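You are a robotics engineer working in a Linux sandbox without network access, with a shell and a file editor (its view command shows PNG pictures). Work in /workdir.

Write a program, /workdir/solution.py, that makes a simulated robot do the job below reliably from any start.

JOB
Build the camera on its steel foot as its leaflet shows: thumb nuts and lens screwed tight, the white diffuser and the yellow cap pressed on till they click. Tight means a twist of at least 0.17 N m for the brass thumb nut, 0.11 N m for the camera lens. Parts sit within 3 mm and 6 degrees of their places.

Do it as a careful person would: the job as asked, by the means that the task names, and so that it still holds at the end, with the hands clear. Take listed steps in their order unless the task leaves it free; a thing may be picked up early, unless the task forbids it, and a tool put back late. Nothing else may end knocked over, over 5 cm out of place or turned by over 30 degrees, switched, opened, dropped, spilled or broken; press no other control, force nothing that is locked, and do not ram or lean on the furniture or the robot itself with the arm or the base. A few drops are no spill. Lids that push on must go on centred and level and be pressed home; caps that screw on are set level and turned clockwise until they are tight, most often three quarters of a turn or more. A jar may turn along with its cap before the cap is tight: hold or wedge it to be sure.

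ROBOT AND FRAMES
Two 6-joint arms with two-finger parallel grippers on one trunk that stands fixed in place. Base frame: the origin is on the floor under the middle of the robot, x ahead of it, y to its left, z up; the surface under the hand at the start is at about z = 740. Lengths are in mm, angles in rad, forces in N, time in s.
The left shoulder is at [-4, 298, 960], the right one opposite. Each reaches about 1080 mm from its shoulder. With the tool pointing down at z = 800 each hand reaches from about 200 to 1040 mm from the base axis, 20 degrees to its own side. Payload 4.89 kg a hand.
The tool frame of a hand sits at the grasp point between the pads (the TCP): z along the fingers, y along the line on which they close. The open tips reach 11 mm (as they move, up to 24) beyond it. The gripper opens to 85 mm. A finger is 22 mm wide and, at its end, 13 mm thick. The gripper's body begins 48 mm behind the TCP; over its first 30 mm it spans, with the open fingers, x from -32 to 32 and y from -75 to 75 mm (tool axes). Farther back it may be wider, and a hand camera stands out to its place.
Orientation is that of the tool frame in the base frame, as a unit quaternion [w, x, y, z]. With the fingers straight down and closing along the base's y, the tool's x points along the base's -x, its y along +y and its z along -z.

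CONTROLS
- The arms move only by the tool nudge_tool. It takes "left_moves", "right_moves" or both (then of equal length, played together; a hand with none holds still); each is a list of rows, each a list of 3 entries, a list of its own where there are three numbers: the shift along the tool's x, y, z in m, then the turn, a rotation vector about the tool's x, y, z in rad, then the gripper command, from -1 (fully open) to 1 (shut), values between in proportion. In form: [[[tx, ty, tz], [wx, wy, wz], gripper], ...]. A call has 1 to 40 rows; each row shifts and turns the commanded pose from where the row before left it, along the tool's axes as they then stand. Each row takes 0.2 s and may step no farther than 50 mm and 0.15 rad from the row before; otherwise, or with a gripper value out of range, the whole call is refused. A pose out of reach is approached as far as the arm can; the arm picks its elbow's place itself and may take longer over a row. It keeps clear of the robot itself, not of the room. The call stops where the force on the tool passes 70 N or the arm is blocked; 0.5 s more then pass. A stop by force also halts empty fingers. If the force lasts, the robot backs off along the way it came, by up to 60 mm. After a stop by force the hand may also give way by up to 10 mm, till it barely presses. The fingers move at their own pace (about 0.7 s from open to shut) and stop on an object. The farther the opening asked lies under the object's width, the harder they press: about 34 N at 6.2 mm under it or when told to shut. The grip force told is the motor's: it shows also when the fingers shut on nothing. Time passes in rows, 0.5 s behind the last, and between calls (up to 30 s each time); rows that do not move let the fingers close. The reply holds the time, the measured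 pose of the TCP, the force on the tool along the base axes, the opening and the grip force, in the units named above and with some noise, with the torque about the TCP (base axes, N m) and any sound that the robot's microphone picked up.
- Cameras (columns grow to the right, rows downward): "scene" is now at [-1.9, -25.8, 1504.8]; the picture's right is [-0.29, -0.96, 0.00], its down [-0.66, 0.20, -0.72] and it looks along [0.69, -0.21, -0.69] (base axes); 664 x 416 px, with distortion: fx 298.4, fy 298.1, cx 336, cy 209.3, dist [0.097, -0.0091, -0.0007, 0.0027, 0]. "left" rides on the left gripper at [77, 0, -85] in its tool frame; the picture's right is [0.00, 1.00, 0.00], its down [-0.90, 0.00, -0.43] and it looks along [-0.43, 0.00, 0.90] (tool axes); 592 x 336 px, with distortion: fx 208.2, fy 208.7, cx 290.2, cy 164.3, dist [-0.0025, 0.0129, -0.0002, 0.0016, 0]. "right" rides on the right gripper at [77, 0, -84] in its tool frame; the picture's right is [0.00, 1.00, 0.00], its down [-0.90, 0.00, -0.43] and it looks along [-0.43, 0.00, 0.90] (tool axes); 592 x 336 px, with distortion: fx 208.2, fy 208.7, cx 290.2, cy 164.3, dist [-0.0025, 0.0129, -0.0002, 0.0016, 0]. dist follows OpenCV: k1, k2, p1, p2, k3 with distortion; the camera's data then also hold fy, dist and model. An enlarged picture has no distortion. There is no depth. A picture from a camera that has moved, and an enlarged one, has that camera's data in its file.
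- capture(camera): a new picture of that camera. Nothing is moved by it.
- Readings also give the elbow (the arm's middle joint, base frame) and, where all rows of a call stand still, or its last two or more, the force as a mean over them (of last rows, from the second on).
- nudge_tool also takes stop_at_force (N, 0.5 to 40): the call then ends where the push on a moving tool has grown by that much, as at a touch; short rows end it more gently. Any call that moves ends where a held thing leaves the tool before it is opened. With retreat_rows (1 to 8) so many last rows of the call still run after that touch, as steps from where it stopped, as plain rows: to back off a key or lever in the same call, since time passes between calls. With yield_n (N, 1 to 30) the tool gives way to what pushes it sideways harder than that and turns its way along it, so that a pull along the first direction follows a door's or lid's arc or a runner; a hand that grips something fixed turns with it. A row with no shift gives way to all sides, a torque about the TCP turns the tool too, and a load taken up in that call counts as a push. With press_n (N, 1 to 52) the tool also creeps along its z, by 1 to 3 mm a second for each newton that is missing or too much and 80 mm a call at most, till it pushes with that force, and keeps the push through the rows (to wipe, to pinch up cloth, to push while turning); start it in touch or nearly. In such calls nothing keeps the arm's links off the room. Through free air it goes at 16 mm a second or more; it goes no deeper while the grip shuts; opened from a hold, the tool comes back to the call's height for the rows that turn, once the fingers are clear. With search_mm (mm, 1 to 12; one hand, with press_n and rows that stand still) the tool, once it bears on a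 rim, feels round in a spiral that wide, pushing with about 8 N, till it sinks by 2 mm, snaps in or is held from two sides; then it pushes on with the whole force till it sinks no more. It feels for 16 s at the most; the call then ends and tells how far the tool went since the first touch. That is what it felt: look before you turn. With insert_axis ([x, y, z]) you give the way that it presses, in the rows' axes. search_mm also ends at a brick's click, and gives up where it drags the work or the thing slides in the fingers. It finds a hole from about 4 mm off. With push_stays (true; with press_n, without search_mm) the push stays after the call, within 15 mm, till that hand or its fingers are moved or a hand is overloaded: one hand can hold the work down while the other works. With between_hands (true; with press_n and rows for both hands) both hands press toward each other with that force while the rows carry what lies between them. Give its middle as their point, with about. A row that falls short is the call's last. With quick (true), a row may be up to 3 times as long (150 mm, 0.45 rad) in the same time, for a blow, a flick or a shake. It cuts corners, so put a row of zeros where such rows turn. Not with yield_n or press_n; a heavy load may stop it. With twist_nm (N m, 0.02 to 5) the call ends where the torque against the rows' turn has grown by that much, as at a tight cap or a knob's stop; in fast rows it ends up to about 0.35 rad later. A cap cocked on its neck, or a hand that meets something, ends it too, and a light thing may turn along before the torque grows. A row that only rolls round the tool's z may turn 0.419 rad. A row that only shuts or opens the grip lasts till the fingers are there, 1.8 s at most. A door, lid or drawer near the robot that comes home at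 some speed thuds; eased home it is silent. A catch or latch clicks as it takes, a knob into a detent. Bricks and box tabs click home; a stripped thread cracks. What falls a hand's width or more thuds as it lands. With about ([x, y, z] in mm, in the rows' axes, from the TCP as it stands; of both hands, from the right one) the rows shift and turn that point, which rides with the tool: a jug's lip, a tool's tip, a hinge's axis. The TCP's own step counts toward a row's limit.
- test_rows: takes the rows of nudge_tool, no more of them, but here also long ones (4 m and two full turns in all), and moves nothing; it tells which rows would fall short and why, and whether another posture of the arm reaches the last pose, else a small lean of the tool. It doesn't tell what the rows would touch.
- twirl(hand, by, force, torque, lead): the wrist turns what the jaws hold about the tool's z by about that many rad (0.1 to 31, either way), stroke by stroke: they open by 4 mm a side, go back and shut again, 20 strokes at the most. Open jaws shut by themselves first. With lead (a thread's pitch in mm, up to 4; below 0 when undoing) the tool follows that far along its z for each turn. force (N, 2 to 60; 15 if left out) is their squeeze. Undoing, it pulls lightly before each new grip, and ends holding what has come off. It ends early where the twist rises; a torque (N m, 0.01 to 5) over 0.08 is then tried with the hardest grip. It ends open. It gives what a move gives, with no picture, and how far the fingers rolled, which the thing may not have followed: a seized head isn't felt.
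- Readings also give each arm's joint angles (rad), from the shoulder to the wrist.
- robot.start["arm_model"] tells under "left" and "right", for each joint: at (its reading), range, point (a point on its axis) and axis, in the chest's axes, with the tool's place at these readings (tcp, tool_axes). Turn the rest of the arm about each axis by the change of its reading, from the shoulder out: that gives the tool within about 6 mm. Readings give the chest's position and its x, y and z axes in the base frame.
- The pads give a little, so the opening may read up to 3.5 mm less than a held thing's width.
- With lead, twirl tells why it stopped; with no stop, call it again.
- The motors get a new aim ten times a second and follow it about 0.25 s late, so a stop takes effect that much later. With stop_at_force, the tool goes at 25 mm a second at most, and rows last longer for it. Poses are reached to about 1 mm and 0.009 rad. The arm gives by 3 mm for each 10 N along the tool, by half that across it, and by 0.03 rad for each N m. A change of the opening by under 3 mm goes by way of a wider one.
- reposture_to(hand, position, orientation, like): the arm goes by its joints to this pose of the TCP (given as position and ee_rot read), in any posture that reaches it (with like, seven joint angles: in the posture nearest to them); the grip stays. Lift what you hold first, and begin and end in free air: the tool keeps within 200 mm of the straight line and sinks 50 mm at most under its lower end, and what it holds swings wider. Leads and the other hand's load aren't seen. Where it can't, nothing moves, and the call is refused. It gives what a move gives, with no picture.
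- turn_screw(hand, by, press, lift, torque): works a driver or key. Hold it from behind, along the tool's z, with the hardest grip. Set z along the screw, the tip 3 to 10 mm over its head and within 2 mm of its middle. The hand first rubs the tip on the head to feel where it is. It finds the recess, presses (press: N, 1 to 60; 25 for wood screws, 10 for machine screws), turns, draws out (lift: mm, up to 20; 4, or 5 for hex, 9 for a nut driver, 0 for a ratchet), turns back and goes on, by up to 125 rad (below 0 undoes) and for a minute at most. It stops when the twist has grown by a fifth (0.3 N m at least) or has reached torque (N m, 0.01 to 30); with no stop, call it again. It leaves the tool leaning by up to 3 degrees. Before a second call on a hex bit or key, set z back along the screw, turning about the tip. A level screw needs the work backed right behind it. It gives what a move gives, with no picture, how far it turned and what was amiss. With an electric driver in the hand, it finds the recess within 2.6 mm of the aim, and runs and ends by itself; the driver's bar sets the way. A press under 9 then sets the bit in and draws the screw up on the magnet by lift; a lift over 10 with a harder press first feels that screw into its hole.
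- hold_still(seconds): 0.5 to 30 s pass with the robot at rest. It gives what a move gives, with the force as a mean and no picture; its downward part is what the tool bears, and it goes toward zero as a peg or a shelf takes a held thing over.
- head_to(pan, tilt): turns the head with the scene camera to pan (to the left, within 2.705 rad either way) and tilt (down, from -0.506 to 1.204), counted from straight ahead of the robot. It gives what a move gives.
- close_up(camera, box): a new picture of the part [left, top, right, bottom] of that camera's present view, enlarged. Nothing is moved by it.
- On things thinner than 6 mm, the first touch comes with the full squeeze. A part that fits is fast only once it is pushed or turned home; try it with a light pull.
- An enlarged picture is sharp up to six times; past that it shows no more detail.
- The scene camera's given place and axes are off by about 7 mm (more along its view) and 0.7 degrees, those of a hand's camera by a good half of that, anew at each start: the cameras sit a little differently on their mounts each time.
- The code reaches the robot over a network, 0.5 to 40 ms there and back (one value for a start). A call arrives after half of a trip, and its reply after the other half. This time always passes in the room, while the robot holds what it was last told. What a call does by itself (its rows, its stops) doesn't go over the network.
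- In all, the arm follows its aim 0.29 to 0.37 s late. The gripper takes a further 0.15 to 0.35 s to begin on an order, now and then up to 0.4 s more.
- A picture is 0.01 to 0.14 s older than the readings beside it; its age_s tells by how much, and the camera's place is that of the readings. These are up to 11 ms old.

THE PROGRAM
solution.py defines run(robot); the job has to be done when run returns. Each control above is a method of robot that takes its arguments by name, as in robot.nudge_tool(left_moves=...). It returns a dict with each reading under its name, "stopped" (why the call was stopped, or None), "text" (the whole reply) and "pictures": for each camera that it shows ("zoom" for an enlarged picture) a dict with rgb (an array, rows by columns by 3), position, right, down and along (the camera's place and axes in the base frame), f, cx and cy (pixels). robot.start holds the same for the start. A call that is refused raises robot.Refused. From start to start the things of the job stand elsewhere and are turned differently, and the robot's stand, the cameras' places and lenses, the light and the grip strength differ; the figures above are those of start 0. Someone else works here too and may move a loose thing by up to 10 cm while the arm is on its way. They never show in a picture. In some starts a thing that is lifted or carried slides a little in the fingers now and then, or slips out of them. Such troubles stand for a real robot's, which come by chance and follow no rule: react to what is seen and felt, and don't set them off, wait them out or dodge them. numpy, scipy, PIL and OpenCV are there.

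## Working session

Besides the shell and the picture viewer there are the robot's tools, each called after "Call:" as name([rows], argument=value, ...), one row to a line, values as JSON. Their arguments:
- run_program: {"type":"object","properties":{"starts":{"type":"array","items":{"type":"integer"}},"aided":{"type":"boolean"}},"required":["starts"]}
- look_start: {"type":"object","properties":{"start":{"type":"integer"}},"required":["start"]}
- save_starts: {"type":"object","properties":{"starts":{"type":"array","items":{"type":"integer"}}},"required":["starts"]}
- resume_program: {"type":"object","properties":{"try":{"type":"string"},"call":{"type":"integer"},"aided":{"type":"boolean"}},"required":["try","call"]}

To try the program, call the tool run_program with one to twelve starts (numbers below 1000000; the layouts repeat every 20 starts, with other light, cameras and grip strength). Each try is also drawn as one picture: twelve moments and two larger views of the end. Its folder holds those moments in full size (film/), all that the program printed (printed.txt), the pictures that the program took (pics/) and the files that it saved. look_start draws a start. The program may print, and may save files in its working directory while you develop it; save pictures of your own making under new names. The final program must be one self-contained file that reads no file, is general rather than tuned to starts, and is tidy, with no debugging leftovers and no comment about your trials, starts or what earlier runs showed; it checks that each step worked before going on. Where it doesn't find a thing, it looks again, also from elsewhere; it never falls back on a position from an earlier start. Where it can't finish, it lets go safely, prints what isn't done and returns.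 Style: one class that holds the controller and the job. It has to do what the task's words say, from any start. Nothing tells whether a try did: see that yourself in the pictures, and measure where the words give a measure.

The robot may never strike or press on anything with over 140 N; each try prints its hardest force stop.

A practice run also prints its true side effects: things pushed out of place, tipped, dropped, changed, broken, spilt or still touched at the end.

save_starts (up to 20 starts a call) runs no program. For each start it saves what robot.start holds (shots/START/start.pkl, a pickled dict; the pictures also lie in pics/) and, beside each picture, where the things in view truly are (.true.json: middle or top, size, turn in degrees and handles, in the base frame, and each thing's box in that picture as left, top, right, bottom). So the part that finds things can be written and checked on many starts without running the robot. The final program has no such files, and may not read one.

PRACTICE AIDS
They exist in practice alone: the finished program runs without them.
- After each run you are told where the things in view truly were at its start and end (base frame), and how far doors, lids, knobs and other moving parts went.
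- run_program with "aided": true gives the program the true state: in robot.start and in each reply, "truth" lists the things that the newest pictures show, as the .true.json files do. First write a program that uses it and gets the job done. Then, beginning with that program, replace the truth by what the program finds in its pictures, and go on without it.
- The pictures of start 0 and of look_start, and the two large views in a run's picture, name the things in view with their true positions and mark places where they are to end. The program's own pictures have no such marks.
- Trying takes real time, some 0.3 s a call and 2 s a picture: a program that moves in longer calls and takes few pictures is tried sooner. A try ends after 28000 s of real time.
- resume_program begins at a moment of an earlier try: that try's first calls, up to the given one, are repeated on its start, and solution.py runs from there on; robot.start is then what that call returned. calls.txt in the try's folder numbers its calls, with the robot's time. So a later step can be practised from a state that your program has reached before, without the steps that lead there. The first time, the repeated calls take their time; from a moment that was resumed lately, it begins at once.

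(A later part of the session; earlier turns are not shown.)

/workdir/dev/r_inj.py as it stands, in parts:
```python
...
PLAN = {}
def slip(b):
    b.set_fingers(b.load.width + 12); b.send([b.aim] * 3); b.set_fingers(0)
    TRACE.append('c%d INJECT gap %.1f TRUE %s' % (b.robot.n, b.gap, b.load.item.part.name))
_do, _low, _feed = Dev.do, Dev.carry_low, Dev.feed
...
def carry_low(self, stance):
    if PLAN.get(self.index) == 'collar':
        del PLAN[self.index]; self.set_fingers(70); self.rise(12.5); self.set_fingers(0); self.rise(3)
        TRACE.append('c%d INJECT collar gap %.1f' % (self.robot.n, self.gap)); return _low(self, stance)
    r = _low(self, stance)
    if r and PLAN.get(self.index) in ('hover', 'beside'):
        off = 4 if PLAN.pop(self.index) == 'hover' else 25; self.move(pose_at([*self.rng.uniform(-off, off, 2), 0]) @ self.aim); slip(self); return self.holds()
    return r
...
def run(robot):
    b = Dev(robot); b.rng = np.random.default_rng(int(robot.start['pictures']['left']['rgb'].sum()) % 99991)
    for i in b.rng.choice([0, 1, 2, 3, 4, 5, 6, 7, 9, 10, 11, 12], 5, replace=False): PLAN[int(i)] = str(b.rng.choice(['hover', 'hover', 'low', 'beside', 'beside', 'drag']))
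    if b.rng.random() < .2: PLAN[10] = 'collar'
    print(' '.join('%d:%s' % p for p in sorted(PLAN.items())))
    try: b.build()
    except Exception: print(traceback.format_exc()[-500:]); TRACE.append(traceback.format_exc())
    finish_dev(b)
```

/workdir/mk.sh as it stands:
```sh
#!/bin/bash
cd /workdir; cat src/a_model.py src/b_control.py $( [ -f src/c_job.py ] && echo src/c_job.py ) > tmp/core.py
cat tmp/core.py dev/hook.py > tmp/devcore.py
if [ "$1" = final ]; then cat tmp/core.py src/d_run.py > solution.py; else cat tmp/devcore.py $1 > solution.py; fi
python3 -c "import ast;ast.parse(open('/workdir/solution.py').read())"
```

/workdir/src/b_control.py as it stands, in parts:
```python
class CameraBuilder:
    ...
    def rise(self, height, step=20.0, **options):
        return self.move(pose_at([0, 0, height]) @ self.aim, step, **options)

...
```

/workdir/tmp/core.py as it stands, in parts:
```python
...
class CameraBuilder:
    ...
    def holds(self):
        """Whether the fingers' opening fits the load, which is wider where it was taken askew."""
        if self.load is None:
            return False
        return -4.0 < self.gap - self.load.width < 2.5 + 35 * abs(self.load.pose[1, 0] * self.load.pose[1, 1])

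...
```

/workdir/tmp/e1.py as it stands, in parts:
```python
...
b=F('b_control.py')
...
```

```bash
cd /workdir && python3 - <<'E'
s=open('dev/r_inj.py').read()
s=s.replace("""    r = _low(self, stance)
    if r and""","""    if PLAN.get(self.index) == 'rise':
        del PLAN[self.index]; self.rise(self.rng.uniform(15, 70)); slip(self); return self.holds()
    r = _low(self, stance)
    if r and""")
s=s.replace("""    if b.rng.random() < .2""","""    if b.rng.random() < 2 and not KEEP(robot):
        PLAN.clear()
        for i in b.rng.choice(13, 5, replace=False): PLAN[int(i)] = str(b.rng.choice(['rise', 'rise', 'rise', 'hover']))
    if b.rng.random() < .0""")
s+="""def KEEP(robot): return any(abs(t['centre'][0] - 745) + abs(t['centre'][1] + 271) < 2 for t in robot.start['truth'] if t['name'] == 'camera foot')
"""
open('dev/r_inj2.py','w').write(s)
E
./mk.sh dev/r_inj2.py
```

```text
(no output)
```

Call:
run_program(starts=[132,41,42,43,45,48], aided=true)

```text
start 132: the program ran to its end; ended at 1584 s after 647 calls; force stops 0; side effects: none; picture: runs/032_start132/film.png
truly, at the start (base frame, mm): camera foot middle [745.0, -271.0, 773.0], turned -135.0 degrees; processor board middle [985.0, -196.0, 748.0], turned -53.0 degrees; brass spacer middle [691.0, -208.0, 749.0], turned 105.0 degrees; brass spacer middle [735.0, -378.0, 749.0], turned 59.0 degrees; sensor board middle [820.0, -328.0, 747.0], turned -129.0 degrees; camera housing middle [637.0, -412.0, 764.0], turned -126.0 degrees; colour filter middle [959.0, -340.0, 747.0], turned 57.0 degrees; focus ring middle [770.0, -493.0, 746.0], turned 160.0 degrees; light ring middle [902.0, -410.0, 750.0], turned 94.0 degrees; brass thumb nut middle [895.0, -120.0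, 747.0], turned -38.0 degrees; brass thumb nut middle [571.0, -336.0, 747.0], turned 168.0 degrees; camera lens middle [851.0, -181.0, 772.0], turned 35.0 degrees; diffuser ring middle [902.0, -243.0, 744.0], turned 42.0 degrees; dust cap middle [495.0, -423.0, 746.0], turned 159.0 degrees; blue plug middle [575.0, -568.0, 746.0], turned -135.0 degrees; blue plug middle [550.0, -592.0, 746.0], turned -135.0 degrees
truly, at the end (base frame, mm): camera foot middle [739.0, -270.0, 773.0], turned -143.0 degrees; brass spacer middle [768.0, -248.0, 768.0], turned 73.0 degrees; brass spacer middle [710.0, -292.0, 768.0], turned -15.0 degrees; sensor board middle [739.0, -269.0, 784.0], turned -143.0 degrees; camera housing middle [739.0, -270.0, 778.0], turned -144.0 degrees; colour filter middle [739.0, -269.0, 804.0], turned 54.0 degrees; focus ring middle [740.0, -269.0, 827.0], turned 70.0 degrees; light ring middle [739.0, -269.0, 843.0], turned 92.0 degrees; brass thumb nut middle [769.0, -247.0, 804.0], turned -90.0 degrees; brass thumb nut middle [710.0, -292.0, 804.0], turned 78.0 degrees; camera lens middle [739.0, -270.0, 830.0], turned 33.0 degrees; diffuser ring middle [739.0, -269.0, 852.0], turned 106.0 degrees; dust cap middle [739.0, -270.0, 863.0], turned 156.0 degrees; blue plug middle [575.0, -568.0, 746.0], turned -135.0 degrees; blue lead middle [493.0, -510.0, 743.0]; camera leaflet middle [1035.0, -557.0, 873.0], turned -135.0 degrees
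1:hover 3:hover 7:drag 9:beside 11:hover
The spacer slipped out of the fingers.
The sensor board slipped out of the fingers.
The focus ring slipped out of the fingers.
The diffuser slipped out of the fingers.
The camera is built.

start 41: the program ran to its end; ended at 669 s after 278 calls; force stops 0; side effects: none; picture: runs/032_start41/film.png
truly, at the start (base frame, mm): camera foot middle [780.0, -156.0, 773.0], turned 137.0 degrees; processor board middle [941.0, -178.0, 748.0], turned -48.0 degrees; brass spacer middle [803.0, -80.0, 749.0], turned -88.0 degrees; brass spacer middle [732.0, -442.0, 749.0], turned -44.0 degrees; sensor board middle [858.0, -241.0, 747.0], turned -131.0 degrees; camera housing middle [724.0, -331.0, 764.0], turned 91.0 degrees; colour filter middle [603.0, -291.0, 747.0], turned 180.0 degrees; focus ring middle [1023.0, -281.0, 746.0], turned -106.0 degrees; light ring middle [676.0, -223.0, 750.0], turned 66.0 degrees; brass thumb nut middle [901.0, -67.0, 747.0], turned 160.0 degrees; brass thumb nut middle [995.0, -87.0, 747.0], turned 22.0 degrees; camera lens middle [916.0, 19.0, 772.0], turned -8.0 degrees; diffuser ring middle [813.0, -429.0, 744.0], turned 96.0 degrees; dust cap middle [928.0, -357.0, 746.0], turned -162.0 degrees; blue lead middle [529.0, -404.0, 743.0]; red lead middle [472.0, -460.0, 743.0]
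truly, at the end (base frame, mm): camera foot middle [780.0, -156.0, 773.0], turned 137.0 degrees; processor board middle [780.0, -156.0, 765.0], turned -43.0 degrees; brass spacer middle [752.0, -131.0, 768.0], turned -21.0 degrees; brass spacer middle [807.0, -181.0, 768.0], turned -31.0 degrees; sensor board middle [779.0, -156.0, 784.0], turned -43.0 degrees; camera housing middle [757.0, -287.0, 764.0], turned 60.0 degrees; colour filter middle [603.0, -291.0, 747.0], turned 180.0 degrees; focus ring middle [1023.0, -281.0, 746.0], turned -106.0 degrees; light ring middle [676.0, -223.0, 750.0], turned 66.0 degrees; brass thumb nut middle [901.0, -67.0, 747.0], turned 160.0 degrees; brass thumb nut middle [995.0, -87.0, 747.0], turned 22.0 degrees; camera lens middle [916.0, 19.0, 772.0], turned -8.0 degrees; diffuser ring middle [837.0, -346.0, 744.0], turned 95.0 degrees; dust cap middle [928.0, -357.0, 746.0], turned -162.0 degrees; blue plug middle [610.0, -461.0, 746.0], turned -135.0 degrees; blue lead middle [529.0, -404.0, 743.0]
2:rise 3:rise 4:rise 6:rise 9:rise
The spacer slipped out of the fingers.
The sensor board slipped out of the fingers.
The housing slipped out of the fingers.
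Stopped: the steel foot is lost. Not fitted: housing, thumb nut, thumb nut, colour filter, lens, focus ring, light ring, diffuser, dust cap.

start 42: the program ran to its end; ended at 1507 s after 639 calls; force stops 0; side effects: none; picture: runs/032_start42/film.png
truly, at the start (base frame, mm): camera foot middle [610.0, 406.0, 773.0], turned 123.0 degrees; processor board middle [649.0, 708.0, 748.0], turned 162.0 degrees; brass spacer middle [600.0, 273.0, 749.0], turned -55.0 degrees; brass spacer middle [681.0, 225.0, 749.0], turned -129.0 degrees; sensor board middle [812.0, 644.0, 747.0], turned -89.0 degrees; camera housing middle [768.0, 297.0, 764.0], turned 88.0 degrees; colour filter middle [637.0, 242.0, 747.0], turned -157.0 degrees; focus ring middle [540.0, 600.0, 746.0], turned 146.0 degrees; light ring middle [814.0, 502.0, 750.0], turned -60.0 degrees; brass thumb nut middle [647.0, 563.0, 747.0], turned -147.0 degrees; brass thumb nut middle [727.0, 400.0, 747.0], turned -159.0 degrees; camera lens middle [610.0, 633.0, 772.0], turned 96.0 degrees; diffuser ring middle [834.0, 405.0, 744.0], turned 61.0 degrees; dust cap middle [710.0, 584.0, 746.0], turned 150.0 degrees; red lead middle [609.0, 58.0, 743.0]; yellow lead middle [610.0, -22.0, 743.0]
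truly, at the end (base frame, mm): camera foot middle [607.0, 406.0, 773.0], turned 122.0 degrees; processor board middle [607.0, 406.0, 765.0], turned 122.0 degrees; brass spacer middle [587.0, 438.0, 768.0], turned 124.0 degrees; sensor board middle [607.0, 406.0, 784.0], turned -57.0 degrees; camera housing middle [607.0, 406.0, 778.0], turned 122.0 degrees; focus ring middle [607.0, 406.0, 827.0], turned 139.0 degrees; light ring middle [607.0, 406.0, 843.0], turned -58.0 degrees; brass thumb nut middle [626.0, 375.0, 804.0], turned -163.0 degrees; brass thumb nut middle [587.0, 438.0, 804.0], turned 157.0 degrees; camera lens middle [607.0, 406.0, 830.0], turned 93.0 degrees; diffuser ring middle [607.0, 406.0, 852.0], turned 63.0 degrees; dust cap middle [607.0, 406.0, 863.0], turned 150.0 degrees; blue plug middle [708.0, 155.0, 746.0], turned -90.0 degrees; blue lead middle [610.0, 138.0, 743.0]; blue plug middle [708.0, 121.0, 746.0], turned -90.0 degrees; red plug middle [708.0, 75.0, 746.0], turned -90.0 degrees
1:hover 2:hover 8:rise 10:rise 12:rise
The spacer slipped out of the fingers.
The spacer slipped out of the fingers.
The lens slipped out of the fingers.
The dust cap slipped out of the fingers.
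The camera is built.

start 43: the program ran to its end; ended at 1426 s after 533 calls; force stops 0; side effects: none; picture: runs/032_start43/film.png
truly, at the start (base frame, mm): camera foot middle [604.0, 493.0, 773.0], turned -100.0 degrees; processor board middle [699.0, 663.0, 748.0], turned -70.0 degrees; brass spacer middle [751.0, 555.0, 749.0], turned -76.0 degrees; sensor board middle [702.0, 472.0, 747.0], turned -94.0 degrees; camera housing middle [596.0, 324.0, 764.0], turned 151.0 degrees; colour filter middle [635.0, 205.0, 747.0], turned 144.0 degrees; focus ring middle [832.0, 659.0, 746.0], turned -13.0 degrees; light ring middle [541.0, 657.0, 750.0], turned -102.0 degrees; brass thumb nut middle [701.0, 581.0, 747.0], turned -13.0 degrees; brass thumb nut middle [802.0, 564.0, 747.0], turned 79.0 degrees; camera lens middle [612.0, 615.0, 772.0], turned -97.0 degrees; diffuser ring middle [788.0, 449.0, 744.0], turned 159.0 degrees; dust cap middle [796.0, 227.0, 746.0], turned -45.0 degrees; red lead middle [609.0, 58.0, 743.0]; blue lead middle [610.0, 138.0, 743.0]; yellow lead middle [610.0, -22.0, 743.0]
truly, at the end (base frame, mm): camera foot middle [603.0, 493.0, 773.0], turned -101.0 degrees; processor board middle [603.0, 493.0, 765.0], turned -101.0 degrees; brass spacer middle [597.0, 457.0, 768.0], turned -79.0 degrees; sensor board middle [603.0, 493.0, 784.0], turned -101.0 degrees; camera housing middle [603.0, 493.0, 778.0], turned 79.0 degrees; colour filter middle [602.0, 493.0, 804.0], turned 142.0 degrees; focus ring middle [832.0, 659.0, 746.0], turned -13.0 degrees; light ring middle [541.0, 657.0, 750.0], turned -102.0 degrees; brass thumb nut middle [596.0, 457.0, 804.0], turned -53.0 degrees; brass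 thumb nut middle [610.0, 529.0, 804.0], turned 27.0 degrees; camera lens middle [149.0, 180.0, 61.0], turned -50.0 degrees; diffuser ring middle [788.0, 449.0, 744.0], turned 159.0 degrees; dust cap middle [796.0, 227.0, 746.0], turned -45.0 degrees; blue plug middle [708.0, 155.0, 746.0], turned -90.0 degrees; blue lead middle [610.0, 138.0, 743.0]; blue plug middle [708.0, 121.0, 746.0], turned -90.0 degrees
4:rise 6:rise 7:rise 8:hover 10:rise
The housing slipped out of the fingers.
The thumb nut slipped out of the fingers.
The colour filter slipped out of the fingers.
The lens slipped out of the fingers.
Stopped: the lens is lost. Not fitted: lens, focus ring, light ring, diffuser, dust cap.

start 45: the program ran to its end; ended at 1554 s after 616 calls; force stops 0; side effects: none; picture: runs/032_start45/film.png
truly, at the start (base frame, mm): camera foot middle [807.0, -157.0, 773.0], turned -131.0 degrees; processor board middle [1001.0, -112.0, 748.0], turned 87.0 degrees; brass spacer middle [714.0, -216.0, 749.0], turned -159.0 degrees; brass spacer middle [639.0, -277.0, 749.0], turned 93.0 degrees; sensor board middle [749.0, -418.0, 747.0], turned 93.0 degrees; camera housing middle [611.0, -372.0, 764.0], turned -51.0 degrees; colour filter middle [871.0, -431.0, 747.0], turned -44.0 degrees; focus ring middle [1083.0, -174.0, 746.0], turned 136.0 degrees; light ring middle [922.0, -229.0, 750.0], turned -46.0 degrees; brass thumb nut middle [973.0, -293.0, 747.0], turned 162.0 degrees; brass thumb nut middle [661.0, -171.0, 747.0], turned -42.0 degrees; camera lens middle [740.0, -84.0, 772.0], turned -104.0 degrees; diffuser ring middle [883.0, -326.0, 744.0], turned -21.0 degrees; dust cap middle [736.0, -301.0, 746.0], turned 62.0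 degrees; red lead middle [472.0, -460.0, 743.0]; blue lead middle [529.0, -404.0, 743.0]
truly, at the end (base frame, mm): camera foot middle [806.0, -157.0, 773.0], turned -131.0 degrees; processor board middle [806.0, -157.0, 765.0], turned 49.0 degrees; brass spacer middle [782.0, -185.0, 768.0], turned 2.0 degrees; brass spacer middle [830.0, -129.0, 768.0], turned 102.0 degrees; sensor board middle [806.0, -157.0, 784.0], turned 49.0 degrees; camera housing middle [806.0, -157.0, 778.0], turned -131.0 degrees; colour filter middle [805.0, -157.0, 804.0], turned -45.0 degrees; focus ring middle [806.0, -157.0, 827.0], turned 42.0 degrees; light ring middle [806.0, -157.0, 843.0], turned -47.0 degrees; brass thumb nut middle [830.0, -129.0, 804.0], turned 147.0 degrees; brass thumb nut middle [782.0, -185.0, 804.0], turned -19.0 degrees; camera lens middle [806.0, -157.0, 830.0], turned -98.0 degrees; diffuser ring middle [806.0, -157.0, 852.0], turned -50.0 degrees; dust cap middle [806.0, -157.0, 863.0], turned 61.0 degrees; camera leaflet middle [1078.0, -446.0, 873.0], turned -137.0 degrees; blue lead middle [529.0, -404.0, 743.0]
1:hover 5:hover 6:rise 9:rise 11:hover
The spacer slipped out of the fingers.
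The thumb nut slipped out of the fingers.
The thumb nut slipped out of the fingers.
The focus ring slipped out of the fingers.
The diffuser slipped out of the fingers.
The camera is built.

start 48: the program ran to its end; ended at 1469 s after 608 calls; force stops 0; side effects: none; picture: runs/032_start48/film.png
truly, at the start (base frame, mm): camera foot middle [724.0, -213.0, 773.0], turned -158.0 degrees; processor board middle [915.0, -327.0, 748.0], turned 56.0 degrees; brass spacer middle [807.0, -145.0, 749.0], turned -124.0 degrees; brass spacer middle [644.0, -338.0, 749.0], turned 5.0 degrees; sensor board middle [819.0, -64.0, 747.0], turned -75.0 degrees; camera housing middle [723.0, -453.0, 764.0], turned -133.0 degrees; colour filter middle [715.0, -368.0, 747.0], turned 166.0 degrees; focus ring middle [975.0, -133.0, 746.0], turned 173.0 degrees; light ring middle [894.0, -227.0, 750.0], turned -47.0 degrees; brass thumb nut middle [902.0, -103.0, 747.0], turned -114.0 degrees; brass thumb nut middle [861.0, -157.0, 747.0], turned 154.0 degrees; camera lens middle [1028.0, -200.0, 772.0], turned 31.0 degrees; diffuser ring middle [779.0, -526.0, 744.0], turned -152.0 degrees; dust cap middle [572.0, -335.0, 746.0], turned -90.0 degrees; red lead middle [436.0, -496.0, 743.0]; blue lead middle [493.0, -439.0, 743.0]
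truly, at the end (base frame, mm): camera foot middle [724.0, -212.0, 773.0], turned -159.0 degrees; processor board middle [724.0, -212.0, 765.0], turned 21.0 degrees; brass spacer middle [689.0, -226.0, 768.0], turned -118.0 degrees; brass spacer middle [758.0, -199.0, 768.0], turned 15.0 degrees; sensor board middle [724.0, -212.0, 784.0], turned -159.0 degrees; camera housing middle [724.0, -213.0, 778.0], turned -159.0 degrees; colour filter middle [724.0, -213.0, 804.0], turned 167.0 degrees; focus ring middle [725.0, -213.0, 827.0], turned 161.0 degrees; light ring middle [724.0, -212.0, 843.0], turned -42.0 degrees; brass thumb nut middle [758.0, -199.0, 804.0], turned -156.0 degrees; brass thumb nut middle [689.0, -226.0, 804.0], turned 106.0 degrees; camera lens middle [724.0, -213.0, 830.0], turned 107.0 degrees; diffuser ring middle [724.0, -212.0, 852.0], turned -151.0 degrees; dust cap middle [724.0, -213.0, 863.0], turned -89.0 degrees; blue plug middle [575.0, -497.0, 746.0], turned -135.0 degrees; blue lead middle [493.0, -439.0, 743.0]
0:rise 1:rise 4:rise 8:rise 10:rise
The processor board slipped out of the fingers.
The spacer slipped out of the fingers.
The housing slipped out of the fingers.
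The lens slipped out of the fingers.
The light ring slipped out of the fingers.
The camera is built.
```

```bash
cd /workdir; ls; ls runs | tail -20; wc -l src/*; cat mk.sh; tail -60 runs/032_start41/trace.txt; cat runs/032_start41/printed.txt | tail -30
```

```text
dev
mk.sh
pics
runs
shots
solution.py
src
src_v1
src_v2
src_v3
src_v4
src_v5
src_v6
start0
tmp
030_start140
030_start141
030_start142
030_start143
030_start144
030_start145
030_start146
030_start147
030_start148
030_start149
031_start126
031_start129
031_start132
031_start133
032_start132
032_start41
032_start42
032_start43
032_start45
032_start48
   921 src/a_model.py
   424 src/b_control.py
   818 src/c_job.py
     4 src/d_run.py
  2167 total
#!/bin/bash
cd /workdir; cat src/a_model.py src/b_control.py $( [ -f src/c_job.py ] && echo src/c_job.py ) > tmp/core.py
cat tmp/core.py dev/hook.py > tmp/devcore.py
if [ "$1" = final ]; then cat tmp/core.py src/d_run.py > solution.py; else cat tmp/devcore.py $1 > solution.py; fi
python3 -c "import ast;ast.parse(open('/workdir/solution.py').read())"
c128 lower(8.50,0.70) -> False F[-0.4, -0.2, 0.0] gap 11.9 held [ 806.58 -180.93   59.1 ]
c129 lower(36.50,3,6) -> False F[-0.6, 0.4, 0.1] gap 11.9 held [ 807.18 -181.33   23.1 ]
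c130 lower(13.50,0.70,6) -> True F[0.2, -0.4, 1.2] gap 11.9 held [ 806.78 -181.13   18.8 ] STOP
c130 feed(step:spacer) -> True F[0.2, -0.4, 1.2] gap 11.9 held [ 806.78 -181.13   18.8 ] STOP
c130 put(step:spacer) -> True
   inspect [v38] share 0.98 moved 0.43 -0.06 -0.00 yaw -0.000
c134 inspect(spacer@<806.8 -181.1 758.8>,step:spacer) -> True
== c134 t260 3
   measure [v40] share 1.00 moved -0.04 0.11 0.00 yaw -0.001
c138 measure(sensor board@<857.8 -241.2 740.0>,v40) -> True
   shows camera col 0.00 edge 0.80 True
c139 all_in_place True checked 8 of 11
c144 grip(rec,[ 857.89 -241.02  767.78    0.85    0.  ]) -> True F[0.0, 0.8, -0.2] gap 24.0 held [ 858.02 -241.3     0.  ]
c148 INJECT gap 0.0 TRUE sensor board
c148 put(step:sensor board) -> False
c149 catches() -> False F[0.2, 0.6, -0.4] gap 0.0 held [ 857.65 -240.27   17.9 ]
   free [v41,v42,v43] [ 857.49 -239.84  746.64] tilt 0 share 0.98
c157 examine(sensor board@<857.6 -240.3 740.3>,[ 857.66 -240.23  746.68]) -> True
c157 locate(sensor board@<857.6 -240.3 740.3>) -> None
c157 set_aside() -> None
c157 fell_into_place(sensor board@<857.5 -239.8 740.0>,step:sensor board) -> False
   measure [v45] share 0.99 moved 0.18 0.06 -0.00 yaw -0.002
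c161 measure(sensor board@<857.5 -239.8 740.0>,v45) -> True
   shows camera col 0.00 edge 0.79 True
c162 all_in_place True checked 8 of 11
c168 grip(rec,[ 857.76 -240.19  767.78    3.99    0.  ]) -> True F[-1.2, 0.8, 1.2] gap 23.8 held [ 857.77 -240.27   -0.  ]
c169 carry([ 779.98 -155.86  847.5    -0.75   -0.  ]) -> True F[0.4, 0.3, 1.0] gap 23.8 held [ 779.38 -156.16   78.7 ]
c170 check_load() -> True F[0.4, 0.3, 1.0] gap 23.8 held [ 779.18 -156.11   78.7 ] TRUE [([779.0, -156.0, 825.0], 0)]
c178 lower(8.50,0.70) -> False F[-0.5, 0.6, -0.3] gap 23.8 held [ 779.48 -156.51   58.9 ]
c179 lower(18.30,3,6) -> False F[0.2, -0.2, 0.2] gap 23.8 held [ 779.68 -156.31   40.7 ]
c180 lower(13.10,0.70,6) -> True F[-0.1, -0.1, 1.2] gap 23.8 held [ 779.23 -155.89   36.9 ] STOP
c180 feed(step:sensor board) -> True F[-0.1, -0.1, 1.2] gap 23.8 held [ 779.23 -155.89   36.9 ] STOP
c180 put(step:sensor board) -> True
   inspect [v49] share 0.99 moved -0.55 0.01 -0.00 yaw 0.006
c184 inspect(sensor board@<779.2 -155.9 776.9>,step:sensor board) -> True
== c184 t340 4
   measure [v51] share 0.99 moved 0.08 0.03 -0.00 yaw -0.001
c188 measure(housing@<723.5 -330.8 740.0>,v51) -> True
   shows camera col 0.00 edge 0.74 True
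c189 all_in_place True checked 7 of 10
c193 grip(rec,[ 723.71 -330.99  779.68    4.74    0.  ]) -> True F[1.5, -0.9, -0.2] gap 55.9 held [ 723.93 -330.99    0.  ]
c197 INJECT gap 0.1 TRUE housing
c197 put(step:housing) -> False
c198 catches() -> False F[0.7, 0.0, -0.8] gap 0.1 held [ 723.93 -332.09   46.4 ]
   free [v52,v53,v54] [ 729.14 -333.47  763.99] tilt 0 share 0.98
c206 examine(housing@<723.9 -332.1 740.1>,[ 723.86 -332.09  764.38]) -> True
c206 locate(housing@<723.9 -332.1 740.1>) -> None
c206 set_aside() -> None
c206 fell_into_place(housing@<729.1 -333.5 740.0>,step:housing) -> False
   measure [v56] share 1.00 moved -0.12 -0.04 -0.00 yaw -0.001
c210 measure(housing@<729.1 -333.5 740.0>,v56) -> True
   shows camera col 0.00 edge 0.76 True
c211 all_in_place True checked 7 of 10
c215 grip(rec,[ 729.16 -333.58  779.68    1.61    0.  ]) -> True F[-0.4, -0.7, 1.4] gap 56.3 held [ 728.69 -333.71    0.  ]
c216 carry([ 741.87 -288.2   795.77    2.38   -0.  ]) -> True F[0.8, 1.1, -1.8] gap 56.3 held [ 741.93 -288.14   16.1 ]
c217 carry([ 779.77 -156.12  859.1     2.38   -0.  ]) -> True F[-0.3, -0.3, -1.3] gap 56.3 held [ 780.31 -156.42   79.3 ]
c218 check_load() -> True F[-0.3, -0.3, -1.3] gap 56.3 held [ 782.06 -157.76   65.09] TRUE [([782.0, -158.0, 830.0], 0)]
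c273 carry([ 757.76 -284.86  808.01    1.05   -0.  ]) -> True F[-0.2, 0.5, -1.7] gap 56.3 held [ 757.34 -286.42   14.39]
c274 lower(39,1.00,3) -> True F[-0.5, -0.7, 0.3] gap 56.3 held [ 757.08 -286.62    0.89] STOP
c276 set_aside() -> None
2:rise 3:rise 4:rise 6:rise 9:rise
The spacer slipped out of the fingers.
The sensor board slipped out of the fingers.
The housing slipped out of the fingers.
Stopped: the steel foot is lost. Not fitted: housing, thumb nut, thumb nut, colour filter, lens, focus ring, light ring, diffuser, dust cap.
```

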